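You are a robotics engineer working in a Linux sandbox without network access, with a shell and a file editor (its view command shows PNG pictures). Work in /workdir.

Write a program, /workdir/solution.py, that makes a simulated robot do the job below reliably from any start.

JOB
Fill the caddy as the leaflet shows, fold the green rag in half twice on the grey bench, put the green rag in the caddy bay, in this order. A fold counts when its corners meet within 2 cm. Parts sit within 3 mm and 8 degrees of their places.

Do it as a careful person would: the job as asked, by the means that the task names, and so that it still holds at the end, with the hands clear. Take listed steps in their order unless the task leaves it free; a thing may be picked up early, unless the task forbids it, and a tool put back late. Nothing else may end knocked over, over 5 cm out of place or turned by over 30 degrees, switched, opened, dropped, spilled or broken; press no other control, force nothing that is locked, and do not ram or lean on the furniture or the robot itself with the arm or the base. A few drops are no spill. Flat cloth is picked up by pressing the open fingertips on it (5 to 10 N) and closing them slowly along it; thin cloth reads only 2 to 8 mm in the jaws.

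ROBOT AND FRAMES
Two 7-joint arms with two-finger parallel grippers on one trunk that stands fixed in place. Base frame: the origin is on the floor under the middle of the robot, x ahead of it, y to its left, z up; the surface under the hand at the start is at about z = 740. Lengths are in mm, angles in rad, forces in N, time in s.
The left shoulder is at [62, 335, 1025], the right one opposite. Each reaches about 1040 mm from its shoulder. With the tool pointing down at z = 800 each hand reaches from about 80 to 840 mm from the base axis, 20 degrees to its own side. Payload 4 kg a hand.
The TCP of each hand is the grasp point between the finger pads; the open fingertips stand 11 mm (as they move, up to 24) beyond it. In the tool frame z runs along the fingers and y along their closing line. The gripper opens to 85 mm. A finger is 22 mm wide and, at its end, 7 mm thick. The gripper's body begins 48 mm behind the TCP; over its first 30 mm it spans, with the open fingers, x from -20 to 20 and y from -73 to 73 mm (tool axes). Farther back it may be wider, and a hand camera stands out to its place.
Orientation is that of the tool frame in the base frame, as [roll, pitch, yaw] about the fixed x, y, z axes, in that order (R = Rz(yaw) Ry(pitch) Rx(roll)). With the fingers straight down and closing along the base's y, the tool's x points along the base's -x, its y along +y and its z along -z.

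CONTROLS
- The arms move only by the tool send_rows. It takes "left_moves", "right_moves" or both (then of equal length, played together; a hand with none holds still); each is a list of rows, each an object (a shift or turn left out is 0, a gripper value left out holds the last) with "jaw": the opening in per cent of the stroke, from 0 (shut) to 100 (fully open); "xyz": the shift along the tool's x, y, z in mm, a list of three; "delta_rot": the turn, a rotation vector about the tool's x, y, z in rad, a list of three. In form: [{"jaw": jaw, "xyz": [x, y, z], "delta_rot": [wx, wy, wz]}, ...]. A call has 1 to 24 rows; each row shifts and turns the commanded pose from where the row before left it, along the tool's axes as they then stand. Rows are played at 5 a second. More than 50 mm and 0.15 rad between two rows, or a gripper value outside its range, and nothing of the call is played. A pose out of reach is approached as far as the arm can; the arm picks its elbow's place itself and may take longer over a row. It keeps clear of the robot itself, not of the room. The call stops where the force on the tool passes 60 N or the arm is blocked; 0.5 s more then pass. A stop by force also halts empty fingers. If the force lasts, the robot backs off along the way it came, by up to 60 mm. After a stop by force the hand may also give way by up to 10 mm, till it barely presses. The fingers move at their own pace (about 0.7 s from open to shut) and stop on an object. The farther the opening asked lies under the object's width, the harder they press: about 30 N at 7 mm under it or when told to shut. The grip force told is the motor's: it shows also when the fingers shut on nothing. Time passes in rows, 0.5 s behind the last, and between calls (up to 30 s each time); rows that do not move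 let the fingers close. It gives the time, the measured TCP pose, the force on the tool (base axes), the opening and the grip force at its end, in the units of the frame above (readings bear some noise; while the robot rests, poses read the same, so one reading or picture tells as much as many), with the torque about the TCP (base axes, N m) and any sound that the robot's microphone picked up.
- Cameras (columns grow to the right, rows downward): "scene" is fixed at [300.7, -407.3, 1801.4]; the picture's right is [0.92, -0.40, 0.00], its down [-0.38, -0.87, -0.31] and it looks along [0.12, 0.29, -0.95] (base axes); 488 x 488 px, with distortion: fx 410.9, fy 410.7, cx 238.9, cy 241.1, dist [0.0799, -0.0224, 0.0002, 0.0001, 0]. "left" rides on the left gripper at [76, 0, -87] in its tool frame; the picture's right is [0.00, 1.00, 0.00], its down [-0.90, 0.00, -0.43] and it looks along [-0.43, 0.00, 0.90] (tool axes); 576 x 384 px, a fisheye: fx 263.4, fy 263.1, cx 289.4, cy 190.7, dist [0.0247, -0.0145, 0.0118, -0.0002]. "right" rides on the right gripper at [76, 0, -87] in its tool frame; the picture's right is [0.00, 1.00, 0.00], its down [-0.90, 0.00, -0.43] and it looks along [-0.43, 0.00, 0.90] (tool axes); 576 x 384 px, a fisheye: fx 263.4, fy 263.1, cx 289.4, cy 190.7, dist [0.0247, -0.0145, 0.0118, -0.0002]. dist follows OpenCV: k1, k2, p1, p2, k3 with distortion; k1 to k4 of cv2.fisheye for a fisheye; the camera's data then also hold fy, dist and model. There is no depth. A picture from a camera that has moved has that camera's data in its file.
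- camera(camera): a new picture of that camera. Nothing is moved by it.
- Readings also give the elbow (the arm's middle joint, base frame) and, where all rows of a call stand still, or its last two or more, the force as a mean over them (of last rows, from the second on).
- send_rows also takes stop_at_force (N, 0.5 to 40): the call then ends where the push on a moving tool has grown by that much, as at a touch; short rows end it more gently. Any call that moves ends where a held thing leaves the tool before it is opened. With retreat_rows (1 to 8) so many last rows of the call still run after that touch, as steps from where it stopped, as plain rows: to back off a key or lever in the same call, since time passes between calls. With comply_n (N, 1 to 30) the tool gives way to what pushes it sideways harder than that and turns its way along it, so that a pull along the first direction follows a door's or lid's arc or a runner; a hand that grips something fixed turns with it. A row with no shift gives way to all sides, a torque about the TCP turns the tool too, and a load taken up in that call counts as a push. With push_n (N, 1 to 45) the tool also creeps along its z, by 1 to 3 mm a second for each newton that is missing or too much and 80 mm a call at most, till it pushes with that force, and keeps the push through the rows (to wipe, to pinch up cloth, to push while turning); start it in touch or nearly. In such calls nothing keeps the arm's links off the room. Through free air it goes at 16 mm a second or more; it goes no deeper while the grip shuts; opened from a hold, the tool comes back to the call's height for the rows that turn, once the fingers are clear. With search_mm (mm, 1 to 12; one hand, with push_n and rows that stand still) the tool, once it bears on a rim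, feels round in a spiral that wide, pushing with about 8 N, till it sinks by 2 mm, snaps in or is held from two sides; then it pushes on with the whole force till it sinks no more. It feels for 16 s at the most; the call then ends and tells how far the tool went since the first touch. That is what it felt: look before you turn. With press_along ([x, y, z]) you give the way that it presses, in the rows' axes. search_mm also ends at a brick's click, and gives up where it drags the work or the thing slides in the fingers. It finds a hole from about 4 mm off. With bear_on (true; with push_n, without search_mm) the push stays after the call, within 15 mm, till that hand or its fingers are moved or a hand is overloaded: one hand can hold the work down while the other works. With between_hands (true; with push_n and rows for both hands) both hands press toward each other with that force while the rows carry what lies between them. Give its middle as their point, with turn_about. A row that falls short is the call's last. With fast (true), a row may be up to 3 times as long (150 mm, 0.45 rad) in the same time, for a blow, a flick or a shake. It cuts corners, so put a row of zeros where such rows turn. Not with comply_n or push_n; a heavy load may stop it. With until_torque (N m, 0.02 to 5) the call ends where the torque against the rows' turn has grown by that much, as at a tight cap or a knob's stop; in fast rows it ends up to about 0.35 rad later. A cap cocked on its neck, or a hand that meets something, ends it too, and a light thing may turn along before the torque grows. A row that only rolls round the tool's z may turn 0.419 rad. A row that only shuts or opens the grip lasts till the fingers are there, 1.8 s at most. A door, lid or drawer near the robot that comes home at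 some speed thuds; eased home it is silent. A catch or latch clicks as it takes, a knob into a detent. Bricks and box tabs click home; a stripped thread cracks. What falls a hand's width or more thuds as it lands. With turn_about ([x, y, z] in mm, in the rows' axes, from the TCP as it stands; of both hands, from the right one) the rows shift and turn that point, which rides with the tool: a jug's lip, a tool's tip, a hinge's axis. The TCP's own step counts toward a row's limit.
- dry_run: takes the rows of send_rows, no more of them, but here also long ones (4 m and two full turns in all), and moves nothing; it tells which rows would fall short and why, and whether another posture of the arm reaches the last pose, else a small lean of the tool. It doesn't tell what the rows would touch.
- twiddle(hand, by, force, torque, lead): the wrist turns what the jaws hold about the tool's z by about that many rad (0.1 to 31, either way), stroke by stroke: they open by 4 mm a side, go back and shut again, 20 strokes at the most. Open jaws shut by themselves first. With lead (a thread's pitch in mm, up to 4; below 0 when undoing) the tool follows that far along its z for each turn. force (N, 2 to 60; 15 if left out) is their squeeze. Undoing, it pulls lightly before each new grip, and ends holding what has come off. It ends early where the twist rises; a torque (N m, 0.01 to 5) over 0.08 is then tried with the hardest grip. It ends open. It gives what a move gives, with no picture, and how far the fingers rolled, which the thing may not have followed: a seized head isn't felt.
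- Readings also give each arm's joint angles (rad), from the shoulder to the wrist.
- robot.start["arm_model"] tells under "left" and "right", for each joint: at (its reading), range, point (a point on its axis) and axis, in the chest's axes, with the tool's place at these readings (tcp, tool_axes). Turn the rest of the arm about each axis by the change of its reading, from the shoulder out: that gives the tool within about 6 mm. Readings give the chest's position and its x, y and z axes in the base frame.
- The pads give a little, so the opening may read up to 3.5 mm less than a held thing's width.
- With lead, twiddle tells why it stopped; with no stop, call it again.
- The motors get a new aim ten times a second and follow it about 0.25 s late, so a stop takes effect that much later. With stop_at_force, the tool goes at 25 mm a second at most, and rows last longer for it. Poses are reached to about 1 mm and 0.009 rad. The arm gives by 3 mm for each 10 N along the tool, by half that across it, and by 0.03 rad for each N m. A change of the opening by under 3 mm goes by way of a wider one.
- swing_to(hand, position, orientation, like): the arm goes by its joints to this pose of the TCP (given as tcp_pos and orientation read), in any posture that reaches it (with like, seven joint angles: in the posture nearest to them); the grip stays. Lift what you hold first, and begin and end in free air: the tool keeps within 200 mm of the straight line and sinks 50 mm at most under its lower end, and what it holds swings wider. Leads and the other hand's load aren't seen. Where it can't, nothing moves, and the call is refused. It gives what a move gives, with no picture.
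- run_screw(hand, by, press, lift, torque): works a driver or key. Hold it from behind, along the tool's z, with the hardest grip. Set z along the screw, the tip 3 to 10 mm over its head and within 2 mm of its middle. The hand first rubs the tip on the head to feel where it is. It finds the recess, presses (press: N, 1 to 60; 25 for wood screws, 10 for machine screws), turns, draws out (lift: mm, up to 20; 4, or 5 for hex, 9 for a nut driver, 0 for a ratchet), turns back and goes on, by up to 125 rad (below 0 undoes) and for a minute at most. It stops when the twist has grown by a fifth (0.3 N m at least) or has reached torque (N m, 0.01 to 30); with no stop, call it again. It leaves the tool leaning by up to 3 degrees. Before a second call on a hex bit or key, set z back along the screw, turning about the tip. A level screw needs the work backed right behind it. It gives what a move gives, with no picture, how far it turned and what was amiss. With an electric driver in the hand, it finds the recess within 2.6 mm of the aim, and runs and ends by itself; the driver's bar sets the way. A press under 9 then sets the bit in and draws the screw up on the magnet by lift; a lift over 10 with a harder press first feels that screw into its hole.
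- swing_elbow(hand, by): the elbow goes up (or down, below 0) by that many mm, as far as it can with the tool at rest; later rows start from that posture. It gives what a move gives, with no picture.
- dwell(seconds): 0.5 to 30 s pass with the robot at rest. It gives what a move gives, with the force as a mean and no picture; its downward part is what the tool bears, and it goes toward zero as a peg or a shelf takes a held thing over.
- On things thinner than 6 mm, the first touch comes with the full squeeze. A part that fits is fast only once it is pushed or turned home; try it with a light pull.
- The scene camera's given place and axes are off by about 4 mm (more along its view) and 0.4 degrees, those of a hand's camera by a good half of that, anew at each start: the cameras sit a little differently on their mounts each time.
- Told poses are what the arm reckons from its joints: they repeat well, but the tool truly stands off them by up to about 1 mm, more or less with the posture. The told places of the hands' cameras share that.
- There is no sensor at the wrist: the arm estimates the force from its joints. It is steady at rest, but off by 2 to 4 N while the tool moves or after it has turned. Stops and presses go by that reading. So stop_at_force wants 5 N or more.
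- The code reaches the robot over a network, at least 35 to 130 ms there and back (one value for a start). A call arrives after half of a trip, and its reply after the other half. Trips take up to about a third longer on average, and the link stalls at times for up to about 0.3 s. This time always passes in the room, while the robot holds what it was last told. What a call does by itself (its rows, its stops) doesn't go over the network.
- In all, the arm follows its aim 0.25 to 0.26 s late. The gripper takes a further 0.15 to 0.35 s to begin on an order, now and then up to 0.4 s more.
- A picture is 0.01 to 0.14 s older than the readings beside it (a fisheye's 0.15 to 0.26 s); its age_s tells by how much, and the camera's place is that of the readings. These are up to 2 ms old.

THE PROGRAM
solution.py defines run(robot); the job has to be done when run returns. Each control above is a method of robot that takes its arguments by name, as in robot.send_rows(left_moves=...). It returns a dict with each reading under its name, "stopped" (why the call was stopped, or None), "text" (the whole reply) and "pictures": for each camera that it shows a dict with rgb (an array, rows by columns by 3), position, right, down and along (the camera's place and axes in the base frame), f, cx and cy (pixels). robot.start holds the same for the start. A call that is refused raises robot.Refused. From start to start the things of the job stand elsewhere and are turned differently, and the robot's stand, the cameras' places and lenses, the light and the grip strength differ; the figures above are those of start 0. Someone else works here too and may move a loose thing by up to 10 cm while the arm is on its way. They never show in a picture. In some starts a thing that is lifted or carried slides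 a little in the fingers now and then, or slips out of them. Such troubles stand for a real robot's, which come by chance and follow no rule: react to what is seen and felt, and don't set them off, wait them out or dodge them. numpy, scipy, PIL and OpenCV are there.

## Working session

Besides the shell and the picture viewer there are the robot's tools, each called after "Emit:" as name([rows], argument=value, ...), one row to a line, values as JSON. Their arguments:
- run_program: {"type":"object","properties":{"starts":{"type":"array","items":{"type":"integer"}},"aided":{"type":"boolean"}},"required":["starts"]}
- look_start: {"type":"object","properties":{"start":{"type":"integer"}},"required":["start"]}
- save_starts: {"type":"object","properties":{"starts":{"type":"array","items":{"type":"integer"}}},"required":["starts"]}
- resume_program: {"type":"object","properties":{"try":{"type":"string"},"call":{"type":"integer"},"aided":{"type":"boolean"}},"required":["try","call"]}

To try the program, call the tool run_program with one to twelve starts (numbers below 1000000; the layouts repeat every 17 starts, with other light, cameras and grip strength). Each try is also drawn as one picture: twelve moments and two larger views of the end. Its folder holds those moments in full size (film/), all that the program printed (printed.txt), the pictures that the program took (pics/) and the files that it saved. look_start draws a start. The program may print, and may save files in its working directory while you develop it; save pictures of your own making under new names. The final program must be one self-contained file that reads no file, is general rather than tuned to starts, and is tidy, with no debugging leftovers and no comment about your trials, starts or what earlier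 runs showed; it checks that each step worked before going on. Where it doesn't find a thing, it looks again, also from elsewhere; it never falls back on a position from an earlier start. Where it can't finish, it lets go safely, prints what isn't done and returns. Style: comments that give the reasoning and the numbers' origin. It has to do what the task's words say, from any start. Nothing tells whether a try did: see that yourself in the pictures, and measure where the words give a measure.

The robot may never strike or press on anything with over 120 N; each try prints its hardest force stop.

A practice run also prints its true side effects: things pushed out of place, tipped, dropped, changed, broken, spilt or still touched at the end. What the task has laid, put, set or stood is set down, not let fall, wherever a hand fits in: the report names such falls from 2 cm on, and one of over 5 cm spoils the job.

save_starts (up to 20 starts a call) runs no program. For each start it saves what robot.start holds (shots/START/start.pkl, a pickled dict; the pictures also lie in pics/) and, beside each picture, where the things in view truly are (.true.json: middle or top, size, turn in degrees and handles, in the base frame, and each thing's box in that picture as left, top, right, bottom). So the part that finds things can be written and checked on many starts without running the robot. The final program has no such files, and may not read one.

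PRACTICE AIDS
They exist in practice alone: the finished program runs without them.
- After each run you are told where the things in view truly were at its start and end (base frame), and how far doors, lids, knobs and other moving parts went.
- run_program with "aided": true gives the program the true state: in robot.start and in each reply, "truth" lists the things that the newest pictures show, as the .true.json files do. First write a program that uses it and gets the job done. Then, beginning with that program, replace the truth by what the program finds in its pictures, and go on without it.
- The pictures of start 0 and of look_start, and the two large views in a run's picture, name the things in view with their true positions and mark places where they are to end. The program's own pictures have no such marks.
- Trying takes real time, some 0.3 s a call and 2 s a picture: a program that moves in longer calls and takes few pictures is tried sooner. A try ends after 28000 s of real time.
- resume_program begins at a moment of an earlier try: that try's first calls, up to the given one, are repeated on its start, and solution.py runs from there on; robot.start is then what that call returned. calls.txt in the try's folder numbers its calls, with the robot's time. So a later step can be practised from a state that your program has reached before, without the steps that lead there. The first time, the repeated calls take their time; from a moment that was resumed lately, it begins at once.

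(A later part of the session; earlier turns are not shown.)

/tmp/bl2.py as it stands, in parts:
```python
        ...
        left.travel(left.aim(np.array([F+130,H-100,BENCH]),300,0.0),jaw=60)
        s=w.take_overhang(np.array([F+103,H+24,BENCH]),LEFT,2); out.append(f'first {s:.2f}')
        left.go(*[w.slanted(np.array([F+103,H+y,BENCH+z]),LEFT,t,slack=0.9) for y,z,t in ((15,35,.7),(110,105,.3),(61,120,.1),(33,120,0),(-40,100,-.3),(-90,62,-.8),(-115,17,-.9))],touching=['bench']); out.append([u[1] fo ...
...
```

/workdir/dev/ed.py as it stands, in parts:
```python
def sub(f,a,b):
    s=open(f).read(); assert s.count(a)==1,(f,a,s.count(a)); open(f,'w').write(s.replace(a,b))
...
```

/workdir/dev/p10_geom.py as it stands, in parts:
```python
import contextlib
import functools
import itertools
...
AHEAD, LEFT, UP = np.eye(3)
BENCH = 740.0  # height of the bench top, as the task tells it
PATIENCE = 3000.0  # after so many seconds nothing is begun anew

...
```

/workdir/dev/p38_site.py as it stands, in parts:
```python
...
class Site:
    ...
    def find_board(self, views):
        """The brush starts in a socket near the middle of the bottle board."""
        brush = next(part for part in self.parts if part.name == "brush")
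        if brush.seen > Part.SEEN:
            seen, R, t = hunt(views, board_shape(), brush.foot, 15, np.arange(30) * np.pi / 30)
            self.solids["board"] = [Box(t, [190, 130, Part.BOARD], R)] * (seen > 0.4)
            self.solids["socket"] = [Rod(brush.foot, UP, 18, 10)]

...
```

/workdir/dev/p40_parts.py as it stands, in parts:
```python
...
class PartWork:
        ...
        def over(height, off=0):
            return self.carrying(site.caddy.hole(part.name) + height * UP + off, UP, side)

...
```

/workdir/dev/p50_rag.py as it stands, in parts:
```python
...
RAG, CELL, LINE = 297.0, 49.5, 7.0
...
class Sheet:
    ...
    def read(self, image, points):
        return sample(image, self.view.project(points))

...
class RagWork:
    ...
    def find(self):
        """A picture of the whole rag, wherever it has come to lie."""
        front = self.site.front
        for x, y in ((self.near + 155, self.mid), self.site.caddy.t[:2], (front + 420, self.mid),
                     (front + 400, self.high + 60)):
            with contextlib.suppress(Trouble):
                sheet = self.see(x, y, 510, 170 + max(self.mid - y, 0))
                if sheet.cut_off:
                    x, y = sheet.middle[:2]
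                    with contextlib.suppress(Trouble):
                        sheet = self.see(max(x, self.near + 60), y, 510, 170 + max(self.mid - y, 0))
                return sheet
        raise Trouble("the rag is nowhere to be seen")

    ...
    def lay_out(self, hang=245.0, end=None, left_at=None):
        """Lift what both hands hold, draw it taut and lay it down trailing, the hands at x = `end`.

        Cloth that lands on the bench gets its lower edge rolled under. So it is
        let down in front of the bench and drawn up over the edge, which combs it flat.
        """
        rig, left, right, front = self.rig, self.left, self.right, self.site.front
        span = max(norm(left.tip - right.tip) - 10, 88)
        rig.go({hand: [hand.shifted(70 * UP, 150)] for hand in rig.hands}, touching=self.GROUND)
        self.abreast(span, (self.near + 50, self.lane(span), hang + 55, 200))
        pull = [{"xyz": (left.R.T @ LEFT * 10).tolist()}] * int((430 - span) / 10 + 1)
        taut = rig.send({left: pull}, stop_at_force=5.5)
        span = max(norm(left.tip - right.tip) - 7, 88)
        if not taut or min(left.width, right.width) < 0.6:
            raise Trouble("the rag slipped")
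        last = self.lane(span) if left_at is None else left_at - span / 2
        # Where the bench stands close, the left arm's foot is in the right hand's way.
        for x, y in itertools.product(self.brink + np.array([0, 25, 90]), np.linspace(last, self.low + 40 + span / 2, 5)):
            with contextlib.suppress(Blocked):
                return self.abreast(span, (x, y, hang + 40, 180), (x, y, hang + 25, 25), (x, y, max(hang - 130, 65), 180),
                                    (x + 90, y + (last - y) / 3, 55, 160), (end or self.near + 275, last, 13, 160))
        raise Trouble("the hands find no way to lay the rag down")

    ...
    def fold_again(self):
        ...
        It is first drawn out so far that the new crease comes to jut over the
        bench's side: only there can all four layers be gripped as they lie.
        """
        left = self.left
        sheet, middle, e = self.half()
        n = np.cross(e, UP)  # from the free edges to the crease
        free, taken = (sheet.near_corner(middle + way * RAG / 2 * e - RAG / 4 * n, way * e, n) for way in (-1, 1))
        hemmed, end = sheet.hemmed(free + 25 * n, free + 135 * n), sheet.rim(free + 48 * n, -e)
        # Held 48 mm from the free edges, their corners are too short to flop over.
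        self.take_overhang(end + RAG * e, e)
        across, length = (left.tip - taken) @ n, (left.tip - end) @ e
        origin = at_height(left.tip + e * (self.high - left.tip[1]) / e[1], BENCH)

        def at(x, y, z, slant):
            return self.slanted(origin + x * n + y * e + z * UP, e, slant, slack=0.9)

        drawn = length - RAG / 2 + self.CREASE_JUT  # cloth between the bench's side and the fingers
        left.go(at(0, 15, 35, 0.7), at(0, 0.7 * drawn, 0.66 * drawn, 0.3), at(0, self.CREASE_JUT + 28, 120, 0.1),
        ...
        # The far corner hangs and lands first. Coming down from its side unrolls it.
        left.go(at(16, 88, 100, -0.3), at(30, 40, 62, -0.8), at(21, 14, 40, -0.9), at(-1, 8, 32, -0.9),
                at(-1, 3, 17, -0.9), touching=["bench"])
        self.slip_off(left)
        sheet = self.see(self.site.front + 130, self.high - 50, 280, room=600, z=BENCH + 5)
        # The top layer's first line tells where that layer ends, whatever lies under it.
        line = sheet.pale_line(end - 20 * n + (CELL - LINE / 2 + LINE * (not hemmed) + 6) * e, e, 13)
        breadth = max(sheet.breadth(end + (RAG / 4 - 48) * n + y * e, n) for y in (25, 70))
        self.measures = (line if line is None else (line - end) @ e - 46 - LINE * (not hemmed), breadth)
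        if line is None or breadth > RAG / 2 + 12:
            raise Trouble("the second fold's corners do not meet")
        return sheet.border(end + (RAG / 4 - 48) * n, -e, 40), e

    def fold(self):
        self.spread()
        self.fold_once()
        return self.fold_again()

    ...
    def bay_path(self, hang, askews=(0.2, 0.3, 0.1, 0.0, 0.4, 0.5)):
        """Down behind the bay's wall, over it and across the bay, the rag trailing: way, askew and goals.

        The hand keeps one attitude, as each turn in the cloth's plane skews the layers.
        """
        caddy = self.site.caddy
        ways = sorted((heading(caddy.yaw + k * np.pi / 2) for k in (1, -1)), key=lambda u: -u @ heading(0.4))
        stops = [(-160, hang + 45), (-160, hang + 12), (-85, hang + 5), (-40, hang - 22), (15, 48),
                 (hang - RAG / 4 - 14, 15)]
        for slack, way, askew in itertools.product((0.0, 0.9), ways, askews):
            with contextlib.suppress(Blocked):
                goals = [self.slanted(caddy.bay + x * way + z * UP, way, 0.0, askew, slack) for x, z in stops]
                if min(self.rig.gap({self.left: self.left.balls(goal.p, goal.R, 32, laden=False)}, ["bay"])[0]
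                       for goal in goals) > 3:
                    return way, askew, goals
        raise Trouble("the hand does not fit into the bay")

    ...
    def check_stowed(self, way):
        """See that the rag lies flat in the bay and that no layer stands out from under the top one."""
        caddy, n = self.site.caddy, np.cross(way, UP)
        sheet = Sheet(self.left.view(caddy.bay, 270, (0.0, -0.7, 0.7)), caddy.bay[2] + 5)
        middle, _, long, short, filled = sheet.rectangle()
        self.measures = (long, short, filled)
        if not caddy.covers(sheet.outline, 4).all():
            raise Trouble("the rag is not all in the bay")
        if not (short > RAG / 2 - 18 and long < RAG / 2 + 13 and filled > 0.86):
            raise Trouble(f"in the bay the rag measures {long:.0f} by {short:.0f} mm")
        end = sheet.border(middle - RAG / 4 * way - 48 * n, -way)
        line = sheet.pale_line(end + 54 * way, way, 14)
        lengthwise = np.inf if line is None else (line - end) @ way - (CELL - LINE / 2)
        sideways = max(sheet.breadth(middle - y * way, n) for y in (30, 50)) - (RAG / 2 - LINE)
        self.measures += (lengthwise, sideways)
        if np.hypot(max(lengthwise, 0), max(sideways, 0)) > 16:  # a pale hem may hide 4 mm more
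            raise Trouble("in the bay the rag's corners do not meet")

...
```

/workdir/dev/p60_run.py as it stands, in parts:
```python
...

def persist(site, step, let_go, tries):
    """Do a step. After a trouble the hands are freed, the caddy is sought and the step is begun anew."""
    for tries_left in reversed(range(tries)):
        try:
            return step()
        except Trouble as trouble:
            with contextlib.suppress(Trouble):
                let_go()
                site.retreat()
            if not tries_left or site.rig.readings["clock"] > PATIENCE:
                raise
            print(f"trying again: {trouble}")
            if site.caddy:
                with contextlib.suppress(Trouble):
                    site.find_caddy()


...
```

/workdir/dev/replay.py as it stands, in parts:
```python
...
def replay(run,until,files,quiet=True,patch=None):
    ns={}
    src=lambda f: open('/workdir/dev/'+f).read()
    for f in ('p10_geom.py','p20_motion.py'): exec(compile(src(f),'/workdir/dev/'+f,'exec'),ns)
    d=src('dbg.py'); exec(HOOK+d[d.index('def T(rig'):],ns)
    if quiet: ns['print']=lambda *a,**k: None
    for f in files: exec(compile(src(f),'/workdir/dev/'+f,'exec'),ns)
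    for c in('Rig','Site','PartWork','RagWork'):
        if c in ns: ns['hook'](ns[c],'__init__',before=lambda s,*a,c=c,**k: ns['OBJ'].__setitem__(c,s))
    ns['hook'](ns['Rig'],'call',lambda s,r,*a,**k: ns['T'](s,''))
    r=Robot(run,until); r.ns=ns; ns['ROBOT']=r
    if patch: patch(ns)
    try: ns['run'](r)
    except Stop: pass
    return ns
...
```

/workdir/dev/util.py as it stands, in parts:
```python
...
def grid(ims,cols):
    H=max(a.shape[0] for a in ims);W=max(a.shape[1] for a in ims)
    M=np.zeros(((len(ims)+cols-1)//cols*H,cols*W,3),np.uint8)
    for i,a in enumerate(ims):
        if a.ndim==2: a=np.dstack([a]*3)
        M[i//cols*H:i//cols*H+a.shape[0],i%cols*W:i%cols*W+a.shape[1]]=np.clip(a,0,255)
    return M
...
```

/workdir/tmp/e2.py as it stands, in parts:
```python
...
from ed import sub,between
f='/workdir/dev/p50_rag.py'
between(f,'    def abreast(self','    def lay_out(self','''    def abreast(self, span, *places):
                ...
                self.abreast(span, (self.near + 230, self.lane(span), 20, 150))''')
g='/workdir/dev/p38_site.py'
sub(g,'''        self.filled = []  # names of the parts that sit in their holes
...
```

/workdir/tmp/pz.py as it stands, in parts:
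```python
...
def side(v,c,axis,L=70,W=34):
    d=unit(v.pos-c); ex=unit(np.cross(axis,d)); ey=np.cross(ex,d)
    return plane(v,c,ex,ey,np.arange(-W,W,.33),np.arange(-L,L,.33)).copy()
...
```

```bash
cd /workdir/dev; cp p50_rag.py p50_pre.bak; cp p60_run.py p60_pre.bak
python3 - <<'E'
from ed import *
f='p50_rag.py'
sub(f,"        self.measures = (line if line is None else (line - end) @ e - 46 - LINE * (not hemmed), breadth)\n","")
sub(f,"        self.measures = (long, short, filled)\n","")
sub(f,"        self.measures += (lengthwise, sideways)\n","")
sub(f,'''        let down in front of the bench and drawn up over the edge, which combs it flat.
        """''','''        let down in front of the bench and drawn up over the edge, which combs it flat.
        `hang` is the cloth's length below the fingers: a side, less a pinch's inset and pleat.
        """''')
sub(f,'''        pull = [{"xyz": (left.R.T @ LEFT * 10).tolist()}] * int((430 - span) / 10 + 1)
''','''        # No span exceeds the diagonal of 420 mm; 5.5 N is just over the least stop that the arm can feel.
        pull = [{"xyz": (left.R.T @ LEFT * 10).tolist()}] * int((430 - span) / 10 + 1)
''')
sub(f,'''        # Held 48 mm from the free edges, their corners are too short to flop over.
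''','''        # Held about a cell (48 mm) from the free edges, their corners are too short to flop over.
''')
sub(f,'''        stops = [(-160, hang + 45),''','''        # From the bay's middle along the way, and above its floor; the last centres the rag in the bay.
        stops = [(-160, hang + 45),''')
sub('p38_site.py','"""The brush starts in a socket near the middle of the bottle board."""','"""The brush is kept in a socket near the middle of the bottle board."""')
f='p10_geom.py'
sub(f,'import contextlib\n','''"""Fill the caddy, fold the green rag twice and lay it in the caddy's bay.

The hands' cameras find the rigid things by fitting their shapes to edges in the
pictures, and the rag by its colour and printed grid. The right hand seats the six
parts. Both hands then hang the rag up and draw it over the bench's edge till it is
flat, and lift it by its middle line for the first fold. The left hand makes the
second fold and stows it, gripping where the cloth juts over the bench's side.
Every step is checked by eye or by touch and done again if it failed.

Lengths are in mm, angles in rad, and places in the robot's base frame.
"""
import contextlib
''')
sub(f,'PATIENCE = 3000.0  # after so many seconds nothing is begun anew','PATIENCE = 2400.0  # after these 40 minutes nothing is begun anew')
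f='p60_run.py'
sub(f,'''def persist(site''','''# A picture in which nothing shows as expected can also end a fit or a search in an error of its own.
MISHAPS = (Trouble, ValueError, IndexError, cv2.error)


def persist(site''')
s=open(f).read().replace('except Trouble as trouble','except MISHAPS as trouble').replace('suppress(Trouble)','suppress(*MISHAPS)'); open(f,'w').write(s)
E
sed -i 's/,LEFT,2); out.append/,LEFT); out.append/' /tmp/bl2.py; head -20 fake.py; head -12 /tmp/flip.py; cat p60_run.py; grep -n "measures" p*.py | grep -v p50_test
```

```text
import sys,os,pickle,glob,numpy as np
sys.path.insert(0,'/workdir/dev'); import util
from scipy.spatial.transform import Rotation
class FakeRobot:
    """kinematics only; pictures come from a list of saved files"""
    class Refused(Exception): pass
    def __init__(s,ns,k,pics):
        s.ns=ns; s.start=util.start(k); s.truth=[t for t in pickle.load(open('/workdir/tmp/lay.pkl','rb'))[k].values()]; s.start['truth']=s.truth
        s.r={k:v for k,v in s.start.items() if k not in('pictures','arm_model')}; s.pics=list(pics); s.rig=ns['Rig'](s); s.held=3.0
    def out(s,**k): return {**s.r,'stopped':None,'text':'','pictures':{},**k}
    def dwell(s,seconds): s.r['clock']+=seconds; return s.out()
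    def swing_to(s,hand,position,orientation,like): s.r[hand+'_joint angles']=like; return s.out()
    def swing_elbow(s,hand,by): return s.out()
    def camera(s,camera):
        x=pickle.load(open(s.pics.pop(0) if len(s.pics)>1 else s.pics[0],'rb')); 
        if isinstance(x,tuple): s.r['truth']=x[1]+[t for t in s.truth if t['name'] not in [a['name'] for a in x[1]]]
        return s.out(pictures={camera:x[0] if isinstance(x,tuple) else x})
    def send_rows(s,stop_at_force=None,fast=False,**a):
        for h in s.rig.hands:
            rows=a.get(h.name+'_moves') or []; n=h.name; assert len(rows)<=24
import sys,glob,re,json,pickle; sys.path.insert(0,'/workdir/dev')
exec(open('/workdir/tmp/st1.py').read().split("if __name__")[0])
ns={}
for fn in 'p10_geom p20_motion p30_sight p35_things p38_site p50_rag t_site'.split(): exec(compile(open(f'/workdir/dev/{fn}.py').read(),fn,'exec'),ns)
globals().update({k:v for k,v in ns.items() if not k.startswith('__')})
class Rb:
    class Refused(Exception): pass
def mk(d,r):
    rb=Rb(); rb.start=pickle.load(open(d+'/start.pkl','rb')); rig=Rig(rb); rig.readings.update(r); site=true_site(rig,int(d.split('start')[1])%17); return rig,RagWork(rig,site)
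def predict(rig,hand,goals):
    q=hand.q; qs=[]
    for poses,_ in rig.path({hand:goals}):


# ------------------------------------------------------------------ the job

# A picture in which nothing shows as expected can also end a fit or a search in an error of its own.
MISHAPS = (Trouble, ValueError, IndexError, cv2.error)


def persist(site, step, let_go, tries):
    """Do a step. After a trouble the hands are freed, the caddy is sought and the step is begun anew."""
    for tries_left in reversed(range(tries)):
        try:
            return step()
        except MISHAPS as trouble:
            with contextlib.suppress(*MISHAPS):
                let_go()
                site.retreat()
            if not tries_left or site.rig.readings["clock"] > PATIENCE:
                raise
            print(f"trying again: {trouble}")
            if site.caddy:
                with contextlib.suppress(*MISHAPS):
                    site.find_caddy()


def run(robot):
    rig = Rig(robot)
    site = Site(rig)
    parts, rag = PartWork(rig, site), RagWork(rig, site)
    steps = (("find the bench and the caddy", site.survey, site.retreat, 4),
             ("clear the rag off the caddy", rag.pull_clear, rag.recover, 4),
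             ("fill the caddy", parts.fill, parts.let_go, 2),
             ("fold the rag twice and put it in the bay", rag.fold_and_stow, rag.recover, 20),
             ("check the filled caddy", parts.review, parts.let_go, 3))
    for i, (_, *step) in enumerate(steps):
        try:
            persist(site, *step)
        except MISHAPS as trouble:
            print(f"not done, as {trouble}: " + "; ".join(name for name, *_ in steps[i:]))
            return
    site.retreat()
    print("done")
p50_rag.py:807:            raise Trouble(f"in the bay the rag measures {long:.0f} by {short:.0f} mm")
```

```bash
cd /workdir/dev; cat p20_motion.py
```

```text
# --------------------------------------------------------------- obstacles

class Box:
    def __init__(self, foot, size, axes=np.eye(3)):
        self.half, self.axes = np.array(size, float) / 2, axes
        self.middle = foot + axes[:, 2] * self.half[2]

    def distance(self, points):
        d = np.abs((points - self.middle) @ self.axes) - self.half
        return np.linalg.norm(np.maximum(d, 0), axis=-1) + np.minimum(d.max(-1), 0)


class Rod:
    def __init__(self, foot, axis, length, radius):
        self.axis, self.half, self.radius = axis, length / 2, radius
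        self.middle = foot + axis * self.half

    def distance(self, points):
        along = (points - self.middle) @ self.axis
        out = np.linalg.norm(points - self.middle - along[..., None] * self.axis, axis=-1)
        a, b = np.abs(along) - self.half, out - self.radius
        return np.hypot(np.maximum(a, 0), np.maximum(b, 0)) + np.minimum(np.maximum(a, b), 0)


class Room:
    """What is known to stand about, as named lists of solids."""

    def __init__(self):
        self.solids = {}

    def gap(self, balls, touching=()):
        """Least distance of balls (x, y, z, radius) from the solids, and whose it is."""
        gaps = [(float((solid.distance(balls[..., :3]) - balls[..., 3]).min()), name)
                for name, solids in self.solids.items() if name not in touching
                for solid in solids]
        return min(gaps, default=(np.inf, None))


# ------------------------------------------------------------------ motion

class Trouble(Exception):
    """A step went wrong in a way that calls for a new look and a new try."""


class Blocked(Trouble):
    """A move cannot be made; nothing has moved."""


def toward(way, angle):
    """The level rotation vector that tips fingers which point down towards a way."""
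    return np.cross(way, UP) * angle


def split_pose(R):
    """Tool axes as (level rotation vector that tips the tool, camera side)."""
    axis = np.cross(-UP, R[:, 2])
    tip = unit(axis) * np.arctan2(norm(axis), -R[2, 2])
    return tip, angle_of(turn(-tip) @ R[:, 0])


def join_pose(tip, side):
    return turn(tip) @ tool_down(side)


def finger_length(width):
    """How far the fingertips stand beyond the TCP: 11 mm open, 24 mm shut, on an arc."""
    return float(np.interp(width, [0, 20, 42, 65, 85], [24.5, 24, 22.5, 18, 11]))


def gripper_balls(width):
    """The hand as balls (x, y, z, radius) in the tool frame, fingers first."""
    end, y = finger_length(width), width / 2
    half = [(x, y + 3.5, end - d, 3.5) for x in (-7.5, 0, 7.5) for d in (3.5, 11, 19, 27, 35)]
    for x in (-7, 7):  # the links bulge outwards behind the 38 mm long pads
        half += [(x, y + 8, end - 46, 9), (x, y + 17, end - 61, 13), (x, y / 2 + 35, end - 78, 14),
                 (x, 54, -78, 17)]
    half += [(0, 24, -68, 20), (56, 25, -153, 29)]
    body = [(0, 0, -68, 20), (0, 0, -108, 41), (0, 0, -145, 41), (0, 0, -185, 39),
            (0, 0, -225, 39), (0, 0, -265, 41), (0, 0, -310, 48),
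            (83, 0, -100, 21), (55, 0, -115, 20), (56, 0, -153, 29), (-45, 0, -104, 21)]
    half = np.array(half, float)
    return np.vstack([half, half * [1, -1, 1, 1], body])


class Goal:
    """A pose that a hand passes, with the speed (mm/s), opening and clearance of the way there."""

    def __init__(self, p, R=None, jaw=None, speed=220.0, clearance=None):
        self.p, self.R, self.jaw, self.speed = np.array(p, float), R, jaw, speed
        self.clearance = clearance


class Hand:
    STROKE = 85.0
    UPPER, FORE, WRIST = 420.8, 314.4, 309.5  # link lengths of the told arm model
    SHUT = finger_length(0)

    def __init__(self, rig, name):
        self.rig, self.name = rig, name
        start = rig.robot.start
        self.arm = Arm(start["arm_model"][name], np.array(start["chest position"]),
                       start["chest axes"])
        self.shoulder = self.arm.points[1]
        self.mount = np.zeros(6)  # how its camera sits off the told place
        self.load = np.empty((0, 4))  # what it holds, as balls in the tool frame

    def read(self, key):
        return np.array(self.rig.readings[f"{self.name}_{key}"], float)

    p = property(lambda self: self.read("tcp_pos"))
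    R = property(lambda self: Rotation.from_euler("xyz", self.read("orientation")).as_matrix())
    q = property(lambda self: self.read("joint angles"))
    force = property(lambda self: self.read("force"))
    width = property(lambda self: float(self.read("gripper_width")))
    tip = property(lambda self: self.p + self.SHUT * self.R[:, 2])
    side = property(lambda self: split_pose(self.R)[1])

    def bearing(self, p):
        return angle_of(np.asarray(p) - self.shoulder)

    def elbow(self, wrist):
        """The elbow's highest place for a place of the wrist."""
        line = wrist - self.shoulder
        d = np.clip(norm(line), 150, self.UPPER + self.FORE - 1)
        along = (d * d + self.UPPER ** 2 - self.FORE ** 2) / (2 * d)
        u = unit(line)
        return self.shoulder + along * u + np.sqrt(self.UPPER ** 2 - along ** 2) * unit(UP - u[2] * u)

    def ease(self, p, R):
        """Least margin (rad) that the elbow-up posture keeps at a pose.

        Outside it the wrist flips over or a joint meets its stop (the told
        ranges, less a little), and the arm then swings its elbow into the room.
        """
        wrist = p - self.WRIST * R[:, 2]
        line = wrist - self.shoulder
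        if not 200 < norm(line) < self.UPPER + self.FORE - 1:
            return -1.0
        elbow = self.elbow(wrist)
        along = unit(wrist - elbow)
        across = heading(angle_of(line) + np.pi / 2)
        fold = np.arccos(along @ unit(elbow - self.shoulder))
        bend = np.arccos(np.clip(R[:, 2] @ along, -1, 1))
        swivel = np.arctan2(R[:, 2] @ across, R[:, 2] @ np.cross(across, along))
        roll = np.arctan2(along @ R[:, 1], along @ R[:, 0])
        return float(min(fold - 0.4, 2.4 - fold, bend - 0.25, 1.97 - bend, 1.5 - abs(swivel),
                         2.75 - abs(roll), (norm(line[:2]) - 130) / 200,
                         (norm((p - 110 * R[:, 2] - self.shoulder)[:2]) - 150) / 200))

    def posture(self, p, R):
        """The elbow-up joint angles for a pose, or None if it is out of reach."""
        seed = [self.arm.axes[0, 2] * self.bearing(p - self.WRIST * R[:, 2]),
                0.6, 0.0, 1.3, 0.0, 1.2, 0.0]
        _, axes, _, joint_axes = self.arm.forward(seed)
        seed[6] = np.sign(joint_axes[6, 2]) * wrap(split_pose(R)[1] - split_pose(axes)[1])
        return self.arm.solve(p, R, seed, upright=0.5)

    def balls(self, p, R, width, elbow=None, laden=True):
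        """Hand, load and arm as balls in the base frame; the elbow is up unless it is given."""
        hand = np.vstack([gripper_balls(width)] + [self.load] * laden)
        hand[:, :3] = p + hand[:, :3] @ R.T
        wrist = p - self.WRIST * R[:, 2]
        elbow = self.elbow(wrist) if elbow is None else elbow
        return np.vstack([hand, np.linspace([*wrist, 46], [*elbow, 50], 8),
                          np.linspace([*elbow, 52], [*self.shoulder, 52], 9)])

    body = property(lambda self: self.balls(self.p, self.R, self.width, self.read("elbow")))

    def raise_elbow(self):
        """Move by move the elbow drifts sideways, in the end into the wall."""
        if norm(self.read("elbow") - self.elbow(self.p - self.WRIST * self.R[:, 2])) > 55:
            with contextlib.suppress(Trouble):
                self.rig.call("swing_elbow", hand=self.name, by=200)

    def least_lean(self, place, side, along=None, tilt=np.zeros(3)):
        """The most upright pose with this camera side that the arm takes easily.

        `place` gives the TCP for given tool axes. The tool is tipped by `tilt`
        and leans in the upright plane of heading `along` (else of the shoulder).
        """
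        along = self.bearing(place(tool_down(side))) if along is None else along
        for lean in sorted(np.arange(-0.9, 0.91, 0.03), key=abs):
            R = join_pose(tilt + toward(heading(along), lean), side)
            if self.ease(place(R), R) > 0.08:
                return place(R), R
        raise Blocked(f"the {self.name} hand cannot reach {np.round(place(tool_down(side)))}")

    def tip_at(self, point, side=None, speed=200.0, jaw=None, **leaning):
        """The goal that brings the shut fingertips to a point."""
        pose = self.least_lean(lambda R: point - self.SHUT * R[:, 2],
                               self.side if side is None else side, **leaning)
        return Goal(*pose, jaw=jaw, speed=speed)

    def shifted(self, by, speed=200.0, jaw=None):
        """The goal that shifts the fingertips and turns the tool no more than it must."""
        try:
            return self.tip_at(self.tip + by, speed=speed, jaw=jaw, tilt=split_pose(self.R)[0])
        except Blocked:
            return Goal(self.p + by, jaw=jaw, speed=speed)

    def aim(self, target, distance, side):
        """The goal from which the camera sees a target clear of the fingers."""
        camera, sight = np.array([76, 0, -87.0]), np.array([-np.sin(0.1), 0, np.cos(0.1)])
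        return Goal(*self.least_lean(lambda R: target - R @ (camera + distance * sight), side))

    def legs(self, goals):
        """Start and end of each leg as (place, tip, side).

        Turns go round the way that keeps the last joint off its stops, which
        lie where the camera faces the shoulder.
        """
        q = self.q
        _, R, _, axes = self.arm.forward(np.append(q[:6], 0.0))
        mid = self.bearing(self.p) + wrap(split_pose(R)[1] - self.bearing(self.p))
        wound = mid - q[6] * float(axes[6] @ R[:, 2])
        last = (self.p, split_pose(self.R)[0], wound + wrap(self.side - wound))
        out = []
        for goal in goals:
            tip, side = last[1:]
            if goal.R is not None:
                tip, side = split_pose(goal.R)
                mid = self.bearing(goal.p - self.WRIST * goal.R[:, 2])
                near = last[2] + wrap(side - last[2])
                side = near if abs(near - last[2]) < 0.3 else mid + wrap(side - mid)
            out.append((last, (goal.p, tip, side)))
            last = out[-1][1]
        return out

    def go(self, *goals, **options):
        return self.rig.go({self: goals}, **options)

    def highest(self, p, R, limit):
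        """The highest place over p, up to a limit, at which the arm still takes these axes."""
        places = (at_height(p, z) for z in np.arange(limit, p[2], -15))
        return next((place for place in places if self.ease(place, R) > 0), p)

    def travel(self, goal, jaw=None):
        """Go to a goal by the lowest way that is free: up, across and down."""
        self.raise_elbow()
        low, high = sorted((self.p[2], goal.p[2]))
        inner = at_height((self.p + goal.p) / 2 * [1, 0.7, 0], low)  # room to turn in, off the wall
        for clearance, detour, rise in itertools.product((12, 3), (0, 1), (0, 35, 80, 130, 190)):
            stops = [(inner, self.R), (inner, goal.R)] * detour + [(goal.p, goal.R)]
            route = [Goal(self.highest(self.p, self.R, high + rise), speed=150)]
            route += [Goal(self.highest(p, R, high + rise), R, jaw, clearance=clearance) for p, R in stops]
            with contextlib.suppress(Blocked):
                return self.go(*route, Goal(goal.p, goal.R, speed=120))
        raise Blocked(f"the {self.name} hand finds no way to {np.round(goal.p)}")

    def view(self, target, distance, sides):
        """Look at a target with the camera on the first of these sides that can be reached."""
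        for side in sides:
            with contextlib.suppress(Blocked):
                self.travel(self.aim(target, distance, side))
                return self.look()
        raise Blocked(f"the {self.name} hand cannot look at {np.round(target)}")

    def grip(self, width):
        return self.rig.send({self: [{"jaw": 100 * width / self.STROKE}]})

    def look(self):
        self.rig.wait(0.5)  # a picture is up to 0.26 s older than its pose
        view = View(self.rig.call("camera", camera=self.name)["pictures"][self.name], self.mount)
        view.hide(self.body[:len(gripper_balls(0))], 5)
        view.hide(next(hand for hand in self.rig.hands if hand is not self).body)
        return view


class Rig:
    """The robot: both hands, the latest readings and what it knows of the room."""

    def __init__(self, robot):
        self.robot = robot
        self.readings = dict(robot.start)
        self.left, self.right = Hand(self, "left"), Hand(self, "right")
        self.hands = (self.left, self.right)
        self.room = Room()

    def call(self, control, **arguments):
        try:
            reply = getattr(self.robot, control)(**arguments)
        except self.robot.Refused as refusal:
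            raise Trouble(f"{control} was refused: {refusal}") from None
        self.readings.update(reply)
        return reply

    def wait(self, seconds):
        self.call("dwell", seconds=seconds)

    def send(self, rows, **options):
        """Play rows, 24 to a call; gives the reason of a stop, or None."""
        for i in range(0, max(map(len, rows.values())), 24):
            moves = {hand.name + "_moves": r[i:i + 24] for hand, r in rows.items()}
            stopped = self.call("send_rows", **moves, **options)["stopped"]
            if stopped:
                return stopped
        return None

    def gap(self, moving, touching=()):
        """Least clearance, and from what, of the moving hands {hand: balls}."""
        a, b = (moving[hand] if hand in moving else hand.body for hand in self.hands)
        between = np.linalg.norm(a[:, None, :3] - b[:, :3], axis=2) - a[:, None, 3] - b[:, 3]
        return min((float(between.min()) - 10, "other arm"),
                   self.room.gap(np.vstack(list(moving.values())), touching))

    def path(self, plan):
        """Row by row, poses {hand: (p, R, width)} through goals, and the clearance asked there."""
        legs = {hand: hand.legs(goals) for hand, goals in plan.items()}
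        width = {hand: hand.width for hand in plan}
        for i in range(len(next(iter(plan.values())))):
            count = 1
            for hand, goals in plan.items():
                a, b = legs[hand][i]
                turning = np.hypot(norm(b[1] - a[1]), b[2] - a[2])
                step = min(goals[i].speed / 5, 48.0)  # 5 rows a second, 50 mm and 0.15 rad a row
                count = max(count, int(np.ceil(max(norm(b[0] - a[0]) / step, turning / 0.125))))
                width[hand] = width[hand] if goals[i].jaw is None else goals[i].jaw
            for t in np.arange(1, count + 1) / count:
                poses = {}
                for hand in plan:
                    p, tip, side = (a + t * (b - a) for a, b in zip(*legs[hand][i]))
                    poses[hand] = (p, join_pose(tip, side), width[hand])
                yield poses, next(iter(plan.values()))[i].clearance

    def rows(self, plan, touching=()):
        """The rows for a plan; raises Blocked if hand or arm would hit something on it.

        The arm follows rows with the least turn of its joints, which foretells the elbow's way.
        """
        before = {hand: (hand.p, hand.R, hand.width) for hand in plan}
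        joints = {hand: hand.q for hand in plan}
        least = min(self.gap({hand: hand.body for hand in plan}, touching)[0] - 1, 0)
        rows = {hand: [] for hand in plan}
        for poses, clearance in self.path(plan):
            moving = {}
            for hand, (p, R, width) in poses.items():
                q = hand.arm.solve(p, R, joints[hand])
                if q is None and clearance is not None:
                    raise Blocked("the way is out of reach")
                joints[hand] = joints[hand] if q is None else q
                moving[hand] = hand.balls(p, R, width, hand.arm.forward(joints[hand])[2][3])
                p0, R0, width0 = before[hand]
                row = {"xyz": (R0.T @ (p - p0)).tolist(), "delta_rot": rotvec_of(R0.T @ R).tolist()}
                rows[hand].append(row if width == width0 else {**row, "jaw": 100 * width / Hand.STROKE})
            gap, name = self.gap(moving, touching)
            if gap < (least if clearance is None else clearance):
                raise Blocked(f"the way is blocked by the {name}")
            before = poses
        return rows

    def go(self, plan, touching=(), **options):
        """Lead one or both hands through their goals; gives the reason of a stop asked for."""
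        stopped = self.send(self.rows(plan, touching), **options)
        if stopped and "stop_at_force" not in options:
            raise Trouble(stopped)
        if not stopped and any(norm(hand.p - goals[-1].p) > 25 for hand, goals in plan.items()):
            raise Trouble("a move fell short")
        return stopped
```

```bash
cd /workdir/dev; export OMP_NUM_THREADS=1; ./mk.sh p10_geom.py p20_motion.py p30_sight.py p35_things.py p38_site.py p40_parts.py p50_rag.py p60_run.py; wc -l ../solution.py; python3 -m pyflakes ../solution.py 2>&1 | head; (cd ..; timeout 100 python3 /tmp/bl2.py 2>&1 | cut -c1-260); grep -n -i "truth\|open(\|pickle\|imwrite\|start [0-9]\|trial\|debug" ../solution.py
```

```text
2419 ../solution.py
python3.13: No module named pyflakes
0 310 600 first 1.10 [0.0, 0.0, 0.0, 0.0, 0.0, 0.0, 0.0] ('askew', 0.2, [(1.2, 0.2), (1.1, 0.2), (0.7, 0.2), (0.3, 0.2), (0.0, 0.2)]) [ 1. -0.]
1 360 550 first 1.15 [0.0, 0.0, 0.0, 0.0, 0.0, 0.0, 0.0] ('askew', 0.2, [(1.3, 0.2), (1.1, 0.2), (0.7, 0.2), (0.3, 0.2), (0.0, 0.2)]) [ 1. -0.]
2 360 550 first 1.15 [0.0, 0.0, 0.0, 0.0, 0.0, 0.0, 0.0] ('askew', 0.2, [(1.3, 0.2), (1.1, 0.2), (0.7, 0.2), (0.3, 0.2), (0.0, 0.2)]) [1. 0.]
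3 260 450 first 1.45 [0.0, 0.0, 0.0, 0.0, 0.0, 0.0, 0.0] ('askew', 0.2, [(1.45, 0.2), (1.1, 0.2), (0.7, 0.2), (0.3, 0.2), (0.0, 0.2)]) [1. 0.]
4 210 600 first 1.20 [0.0, 0.0, 0.0, 0.0, 0.0, -0.18, -0.12] ('askew', 0.2, [(1.3, 0.2), (1.1, 0.2), (0.7, 0.2), (0.3, 0.2), (0.0, 0.2)]) [ 1. -0.]
5 360 450 first 1.45 [0.0, 0.0, 0.0, 0.0, 0.0, 0.0, 0.0] ('askew', 0.2, [(1.45, 0.2), (1.1, 0.2), (0.7, 0.2), (0.3, 0.2), (0.0, 0.2)]) [ 1. -0.]
6 360 550 first 1.15 [0.0, 0.0, 0.0, 0.0, 0.0, 0.0, 0.0] ('askew', 0.2, [(1.3, 0.2), (1.1, 0.2), (0.7, 0.2), (0.3, 0.2), (0.0, 0.2)]) [ 1. -0.]
7 310 500 first 1.35 [0.0, 0.0, 0.0, 0.0, 0.0, 0.0, 0.0] ('askew', 0.2, [(1.45, 0.2), (1.1, 0.2), (0.7, 0.2), (0.3, 0.2), (0.0, 0.2)]) [ 1. -0.]
8 360 500 first 1.30 [0.0, 0.0, 0.0, 0.0, 0.0, 0.0, 0.0] ('askew', 0.2, [(1.45, 0.2), (1.1, 0.2), (0.7, 0.2), (0.3, 0.2), (0.0, 0.2)]) [ 1. -0.]
9 310 500 first 1.35 [0.0, 0.0, 0.0, 0.0, 0.0, 0.0, 0.0] ('askew', 0.2, [(1.45, 0.2), (1.1, 0.2), (0.7, 0.2), (0.3, 0.2), (0.0, 0.2)]) [1. 0.]
10 260 400 first 1.45 [0.0, 0.0, 0.0, 0.0, 0.0, 0.0, 0.0] ('askew', 0.2, [(1.45, 0.2), (1.1, 0.2), (0.7, 0.2), (0.3, 0.2), (0.0, 0.2)]) [1. 0.]
11 360 500 first 1.30 [0.0, 0.0, 0.0, 0.0, 0.0, 0.0, 0.0] ('askew', 0.2, [(1.45, 0.2), (1.1, 0.2), (0.7, 0.2), (0.3, 0.2), (0.0, 0.2)]) [ 1. -0.]
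12 310 550 first 1.25 [0.0, 0.0, 0.0, 0.0, 0.0, 0.0, 0.0] ('askew', 0.2, [(1.35, 0.2), (1.1, 0.2), (0.7, 0.2), (0.3, 0.2), (0.0, 0.2)]) [ 1. -0.]
13 210 550 first 1.35 [0.0, 0.0, 0.0, 0.0, -0.06, -0.12, -0.03] ('askew', 0.2, [(1.45, 0.2), (1.1, 0.2), (0.7, 0.2), (0.3, 0.2), (0.0, 0.14)]) [1. 0.]
14 360 450 first 1.45 [0.0, 0.0, 0.0, 0.0, 0.0, 0.0, 0.0] ('askew', 0.2, [(1.45, 0.2), (1.1, 0.2), (0.7, 0.2), (0.3, 0.2), (0.0, 0.2)]) [ 1. -0.]
15 360 550 first 1.15 [0.0, 0.0, 0.0, 0.0, 0.0, 0.0, 0.0] ('askew', 0.3, [(1.4, 0.3), (1.1, 0.3), (0.7, 0.3), (0.3, 0.3), (0.0, 0.3)]) [-0. -1.]
16 360 500 first 1.30 [0.0, 0.0, 0.0, 0.0, 0.0, 0.0, 0.0] ('askew', 0.2, [(1.45, 0.2), (1.1, 0.2), (0.7, 0.2), (0.3, 0.2), (0.0, 0.2)]) [ 1. -0.]
```

```bash
cd /workdir/dev; cat p40_parts.py
```

```text
# ------------------------------------------------------- filling the caddy

class Grasp:
    """A way to hold a part across its axis.

    The tool leans by `lean` from the axis, and its fingertips stand `depth`
    beyond the axis point `height` above the foot.
    """

    def __init__(self, part, height, depth, lean):
        self.part, self.height, self.depth, self.lean = part, height, depth, lean
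        self.width = 2 * part.shape.radius

    def pose(self, foot, axis, side):
        R = axes_along(axis) @ tool_down(side, self.lean)
        return foot + self.height * axis + (self.depth - finger_length(self.width)) * R[:, 2], R

    def lowest(self, foot, axis, side):
        """Height of the lowest corner of the opened fingertips."""
        R = self.pose(foot, axis, side)[1]
        return (foot[2] + self.height * axis[2] + self.depth * R[2, 2]
                - np.abs(R[2, :2]) @ [11, self.width / 2 + 15])


def along_pads(R):
    """The way up that runs along the pads, and so past what is between them."""
    return unit(UP - R[2, 1] * R[:, 1])


class PartWork:
    """Puts the parts into their holes with the right hand."""

    # Where the pads meet each part's axis: on its full width, and clear of the 18 mm deep holes.
    HEIGHTS = {"bottle": 37.0, "brush": 90.0, "cup": 39.0, "jar": 33.0}
    PLAY = 16.0  # the fingers open so much wider than the part
    SIDES = np.arange(24) * np.pi / 12

    def __init__(self, rig, site):
        self.rig, self.site, self.hand = rig, site, rig.right
        self.grasp = None
        self.held = None  # foot and axis of the held part in the tool frame

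    # -- planning

    def room_at(self, grasp, foot, axis, side):
        """A mark for a pose of the hand: its clearance there and just above, or -inf."""
        hand, (p, R) = self.hand, grasp.pose(foot, axis, side)
        lifts = (0, 35, 80)
        ease = min(hand.ease(p + z * UP, R) for z in lifts)
        if ease < 0.08:
            return -np.inf
        balls = hand.balls(p, R, grasp.width + self.PLAY, laden=False)
        # Setting a part upright later swings what is far from the fingers.
        balls[:, 3] += 0.08 * np.clip(np.linalg.norm(balls[:, :3] - p, axis=1) - 100, 0, 200)
        gap = self.rig.room.gap(balls[40:], [grasp.part.name])[0]  # fingertips are kept up by their depth
        for z in lifts:
            if gap > 1:
                gap = min(gap, self.rig.gap({hand: balls + [*z * along_pads(R), 0]}, [grasp.part.name, "bench", "deck"])[0])
        return min(gap, 14) + 3 * min(ease, 0.5) if gap > 1 else -np.inf

    def best_side(self, grasp, foot, axis, ground):
        """The roomiest side for a grasp whose fingertips stay above a ground, as (mark, side)."""
        sides = [side for side in angle_of(axis) + self.SIDES if grasp.lowest(foot, axis, side) > ground]
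        return max([(-np.inf, 0.0)] + [(self.room_at(grasp, foot, axis, side), side) for side in sides])

    def choose(self, part, leans, places):
        """The first grasp with good room at the part and at one of the places, else the roomiest.

        A place is (foot, axis, height of its ground). Gives the grasp, its side and the place.
        """
        ground = part.foot[2] - part.shape.radius * norm(part.axis[:2]) + 1
        best = (0, None)
        for lean, depth in itertools.product(leans, (11, 7, 3) + (1,) * (part.name == "brush")):
            grasp = Grasp(part, self.height(part), depth, lean)
            mark, side = self.best_side(grasp, part.foot, part.axis, ground)
            for place in places:
                if mark > best[0]:
                    both = min(mark, self.best_side(grasp, *place)[0])
                    best = (both, (grasp, side, place)) if both > best[0] else best
                if best[0] > 7:
                    return best[1]
        return best[1]

    def slot(self, part):
        caddy = self.site.caddy
        return caddy.seat(part.name), UP, caddy.hole(part.name)[2] + 3

    def stands(self, part):
        """Places to stand a part up on the bench; the brush does not stand by itself."""
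        spots = self.site.free_spots(part.foot)
        spots = spots[np.linalg.norm(spots - part.foot, axis=1) > 60 * (part.tilt < 0.06)]
        return [(spot, UP, BENCH + 3) for spot in spots[::len(spots) // 20 + 1]] * (part.name != "brush")

    def beds(self, part):
        """Places to lay a part down, crosswise to the arm: only so can it be stood up from there."""
        spots = self.site.free_spots(np.array([560, -370, BENCH]))[:120:8]
        grasps = [Grasp(part, self.height(part), 1, lean) for lean in (0.9, -0.9, 1.35, -1.35)]
        for spot, side in itertools.product(spots, (1.6, -1.6, 2.1, -2.1)):
            way = heading(self.hand.bearing(spot) + side)
            bed = (spot + part.shape.radius * UP - part.shape.height / 2 * way, way, BENCH + 1)
            goal = self.slot(part) if part.name == "brush" else (spot, UP, BENCH + 3)
            lying = np.linspace([*bed[0], 0], [*bed[0] + part.shape.height * way, 0], 8)
            if self.rig.room.gap(lying, ["bench", part.name])[0] > part.shape.radius + 15 and any(
                    all(self.best_side(grasp, *place)[0] > 6 for place in (bed, goal)) for grasp in grasps):
                yield bed

    def height(self, part):
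        """Off the middle, a part that does not stand would swing between the pads."""
        height = self.HEIGHTS[part.name.split()[-1]]
        return height if part.tilt < 0.06 or part.name == "brush" else min(height, 0.6 * part.shape.height)

    def plan(self, part):
        """Straight into the hole if the part stands; else it is first stood up on the bench.

        Gives the grasp, its side, and the place on the bench if there is one.
        """
        leans = sorted(np.arange(-1.65, 1.7, 0.15), key=abs)
        if part.tilt < 0.06 or part.name == "brush":
            choice = self.choose(part, leans, [self.slot(part)])
            if choice:
                return (*choice[:2], None)
        choice = self.choose(part, leans[:17], self.stands(part))
        if not choice and part.tilt > 1:
            leans = [way * (np.pi / 2 + off) for off in (0, 0.25, -0.25, 0.5, -0.5, 0.7) for way in (1, -1)]
            choice = self.choose(part, leans, list(itertools.islice(self.beds(part), 8)))
        if not choice:
            raise Trouble(f"the hand finds no room to move the {part.name}")
        return choice

    # -- moves

    def creep(self, p, R, step):
        """Go straight to a pose in short rows; tells whether a touch ended that.

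        The force reading jumps where the joints change their way, so a touch has to repeat itself.
        """
        last = None
        for _ in range(5):
            if not self.hand.go(Goal(p, R, speed=5 * step), touching=list(self.site.solids), stop_at_force=6):
                return False
            if last is not None and norm(self.hand.p - last) < 1.5:
                break
            last, step = self.hand.p, min(step, 2)
        return True

    def put_at(self, p, R):
        """A short move, with what it misses made up for: poses are reached to only 1 mm."""
        for _ in range(2):
            if norm(p - self.hand.p) > 0.3:
                self.hand.go(Goal(p, R, speed=70), touching=list(self.site.solids))

    def lift(self, by):
        self.hand.go(Goal(self.hand.p + by * UP, speed=60), touching=list(self.site.solids))

    def check(self, part):
        """Measure a part again from close by."""
        slack = [4, 4, 0.01, 1e-4, 1e-4] if part.tilt < 0.06 else [2, 2, 2, 0.04, 0.04]
        views = [self.hand.look()]
        seen, foot, axis = max((part.refine(views, part.foot, axes_along(part.axis), slack, reaches)
                                for reaches in ((7, 4, 2.5), (3, 2.5))), key=lambda find: find[0])
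        if seen < 0.22:
            raise Trouble(f"the {part.name} is not where it was")
        part.foot, part.axis = foot, axis

    def pick(self, grasp, side):
        hand, part, self.grasp = self.hand, grasp.part, grasp
        p, R = grasp.pose(part.foot, part.axis, side)
        top = max(part.foot[2], part.foot[2] + part.shape.height * part.axis[2]) + part.shape.radius
        above = (top + 5 - grasp.lowest(part.foot, part.axis, side)) * along_pads(R)
        hand.travel(Goal(p + above, R), jaw=grasp.width + self.PLAY)
        self.check(part)
        p, R = grasp.pose(part.foot, part.axis, side)
        self.put_at(p + above, R)
        if self.creep(p, R, 5) and norm(hand.p - p) > 4:
            raise Trouble(f"the fingers met something beside the {part.name}")
        self.put_at(p, R)
        hand.grip(0)
        if not self.gripping():
            raise Trouble(f"the fingers missed the {part.name}")
        # The jaws have centred the part and set it square to themselves.
        flat = np.array([1, 0, 1])
        point = (part.foot + grasp.height * part.axis - hand.p) @ hand.R * flat
        axis = unit(part.axis @ hand.R * flat)
        self.hold(point - grasp.height * axis, axis)
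        self.site.solids.pop(part.name)
        self.lift(28)

    def gripping(self):
        """The pads give, so the opening may read up to 3.5 mm under the part's width."""
        return -4 < self.hand.width - self.grasp.width < 2.5

    def hold(self, foot, axis):
        self.held, shape = (foot, axis), self.grasp.part.shape
        heights = np.linspace(shape.radius, shape.height - shape.radius, 6)
        self.hand.load = np.column_stack([foot + heights[:, None] * axis, np.full(6, 1.2 * shape.radius)])

    foot = property(lambda self: self.hand.p + self.hand.R @ self.held[0])

    def carrying(self, foot, axis, side):
        """The hand's pose that brings the part, as it really is held, to a place."""
        R = self.grasp.pose(foot, axis, side)[1]
        R = turn(np.cross(R @ self.held[1], axis)) @ R
        return foot - R @ self.held[0], R

    def release(self):
        hand, part = self.hand, self.grasp.part
        if self.held:
            part.foot, part.axis = self.foot, hand.R @ self.held[1]
        hand.grip(self.grasp.width + self.PLAY - 4)
        self.grasp, self.held, hand.load = None, None, np.empty((0, 4))
        top = part.foot[2] + part.shape.height * max(part.axis[2], 0) + part.shape.radius
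        self.lift(max(top + 15 - hand.tip[2], 5))
        self.site.note(part)

    def lower(self, place, side, beyond):
        """Carry the part over a place (foot, axis) and lower it till it touches."""
        foot, axis = place
        self.hand.travel(Goal(*self.carrying(foot + 35 * UP, axis, side)))
        if not self.gripping():
            raise Trouble(f"the {self.grasp.part.name} has slipped")
        self.creep(*self.carrying(foot - beyond * UP, axis, side), 2)

    def set_down(self, foot, axis, ground):
        self.lower((foot, axis), self.best_side(self.grasp, foot, axis, ground)[1], 8)
        self.release()

    def gauge(self):
        """Measure how the part sits in the fingers: it may have slid down or swung between the pads.

        One view leaves its distance open, so its foot is first set on the bay's plain floor.
        """
        hand, grasp, bay = self.hand, self.grasp, self.site.caddy.bay
        self.lower((bay, UP), self.best_side(grasp, bay, UP, bay[2])[1], 10)
        pads, pivot = hand.R[:, 1], self.foot + grasp.height * UP
        poses = [(turn(pads * angle), at_height(pivot + shift * np.cross(UP, pads), bay[2]))
                 for angle in np.arange(-0.4, 0.41, 0.01) for shift in np.arange(-7, 7.1, 0.5)]
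        poses = [(R, t - R[:, 2] * [1, 1, 0] * (pivot[2] - bay[2]) / R[2, 2]) for R, t in poses]
        R, foot = poses[np.argmax(sharpness(hand.look(), grasp.part.shape, poses, pads))]
        self.hold((foot - hand.p) @ hand.R, R[:, 2] @ hand.R)
        self.lift(10)

    def insert(self):
        """The holes are only 1 mm wider than the parts, whose feet are chamfered by 1.5 mm.

        So the first aim is by sight; after a miss the grasp is measured and the hole is felt for.
        """
        hand, site, part = self.hand, self.site, self.grasp.part
        side = self.best_side(self.grasp, *self.slot(part))[1]
        halfway = BENCH + (Caddy.DECK + Caddy.FLOOR) / 2

        def over(height, off=0):
            return self.carrying(site.caddy.hole(part.name) + height * UP + off, UP, side)

        for offsets in ([0], [0], 1.3 * spokes(side + np.arange(4) * np.pi / 2)):
            hand.travel(Goal(*over(30)))
            if not self.gripping() or not site.track_caddy(hand.look()):
                raise Trouble(f"the {part.name} or the caddy is not where it was")
            for off in offsets:
                if not self.creep(*over(6, off), 4):
                    self.put_at(*over(6, off))
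                    self.creep(*over(-26, off), 1.6)
                # Feeling round would swing the long brush between the pads.
                if halfway < self.foot[2] < BENCH + Caddy.DECK + 2 and part.name != "brush":
                    self.rig.send({hand: [{}] * 3}, push_n=8, search_mm=3,
                                  press_along=(-UP @ hand.R).tolist())
                if self.foot[2] < halfway:
                    return self.release()
                self.lift(over(7)[0][2] - hand.p[2] if len(offsets) > 1 else 25)
            if len(offsets) == 1:
                self.gauge()
        raise Trouble(f"the {part.name} does not go into its hole")

    def deliver(self):
        """Insert the held part; after a failure, find the caddy anew and try once more."""
        try:
            self.insert()
        except Trouble as trouble:
            if not self.gripping():
                raise
            print(f"trying again: {trouble}")
            self.lift(30)
            self.site.find_caddy()
            self.insert()

    def let_go(self):
        """Free the hand after a failure: what it still holds is set down on the bench."""
        if self.held and self.gripping():
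            part = self.grasp.part
            self.lift(25)
            for place in itertools.chain(self.stands(part), self.beds(part)):
                if self.best_side(self.grasp, *place)[0] > 3:
                    with contextlib.suppress(Blocked):
                        return self.set_down(*place)
            self.creep(self.hand.p + (BENCH - self.foot[2]) * UP, None, 3)
        if self.grasp:
            self.release()

    def move(self, part):
        """Take a part one step on; tells whether it then sits in its hole."""
        if part.foot is None:
            raise Trouble(f"the {part.name} is not in view")
        if part.tilt < 0.12 and norm(part.foot - self.site.caddy.seat(part.name)) < 4:
            return True
        grasp, side, place = self.plan(part)
        self.pick(grasp, side)
        if place:
            self.set_down(*place)
            return False
        self.deliver()
        return self.site.seated(part, self.hand.look()) or self.site.seated(
            part, self.hand.view(part.middle, 280, self.hand.bearing(part.foot) + np.array([0.7, 0, -0.7])))

    def fill(self):
        """All parts in the leaflet's order. Whenever things have changed, they are looked at anew."""
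        site = self.site
        site.find_parts()
        for part in site.parts:
            for _ in range(6):
                try:
                    if part.name in site.filled or self.move(part):
                        break
                except Trouble as trouble:
                    print(f"trying again: {trouble}")
                    self.let_go()
                site.find_parts()
            else:
                raise Trouble(f"the {part.name} is not in its hole")
            site.filled.append(part.name)

    def review(self):
        """See that all parts still sit in their holes; one that the rag has swept out is put back."""
        site, doubtful = self.site, [part for part in self.site.parts if part.name in self.site.filled]
        site.retreat()
        for side in (0, 1.2, -1.2):  # the parts hide one another
            deck = site.caddy.point(-100, 0, Caddy.DECK)
            view = self.hand.view(deck, 300, self.hand.bearing(deck) + side * np.array([1, 0.6, 0]))
            if not site.track_caddy(view):
                raise Trouble("the caddy is not where it was")
            doubtful = [part for part in doubtful if not site.seated(part, view)]
            if not doubtful:
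                break
        site.filled = [name for name in site.filled if name not in [part.name for part in doubtful]]
        if len(site.filled) < len(site.parts):
            self.fill()
```

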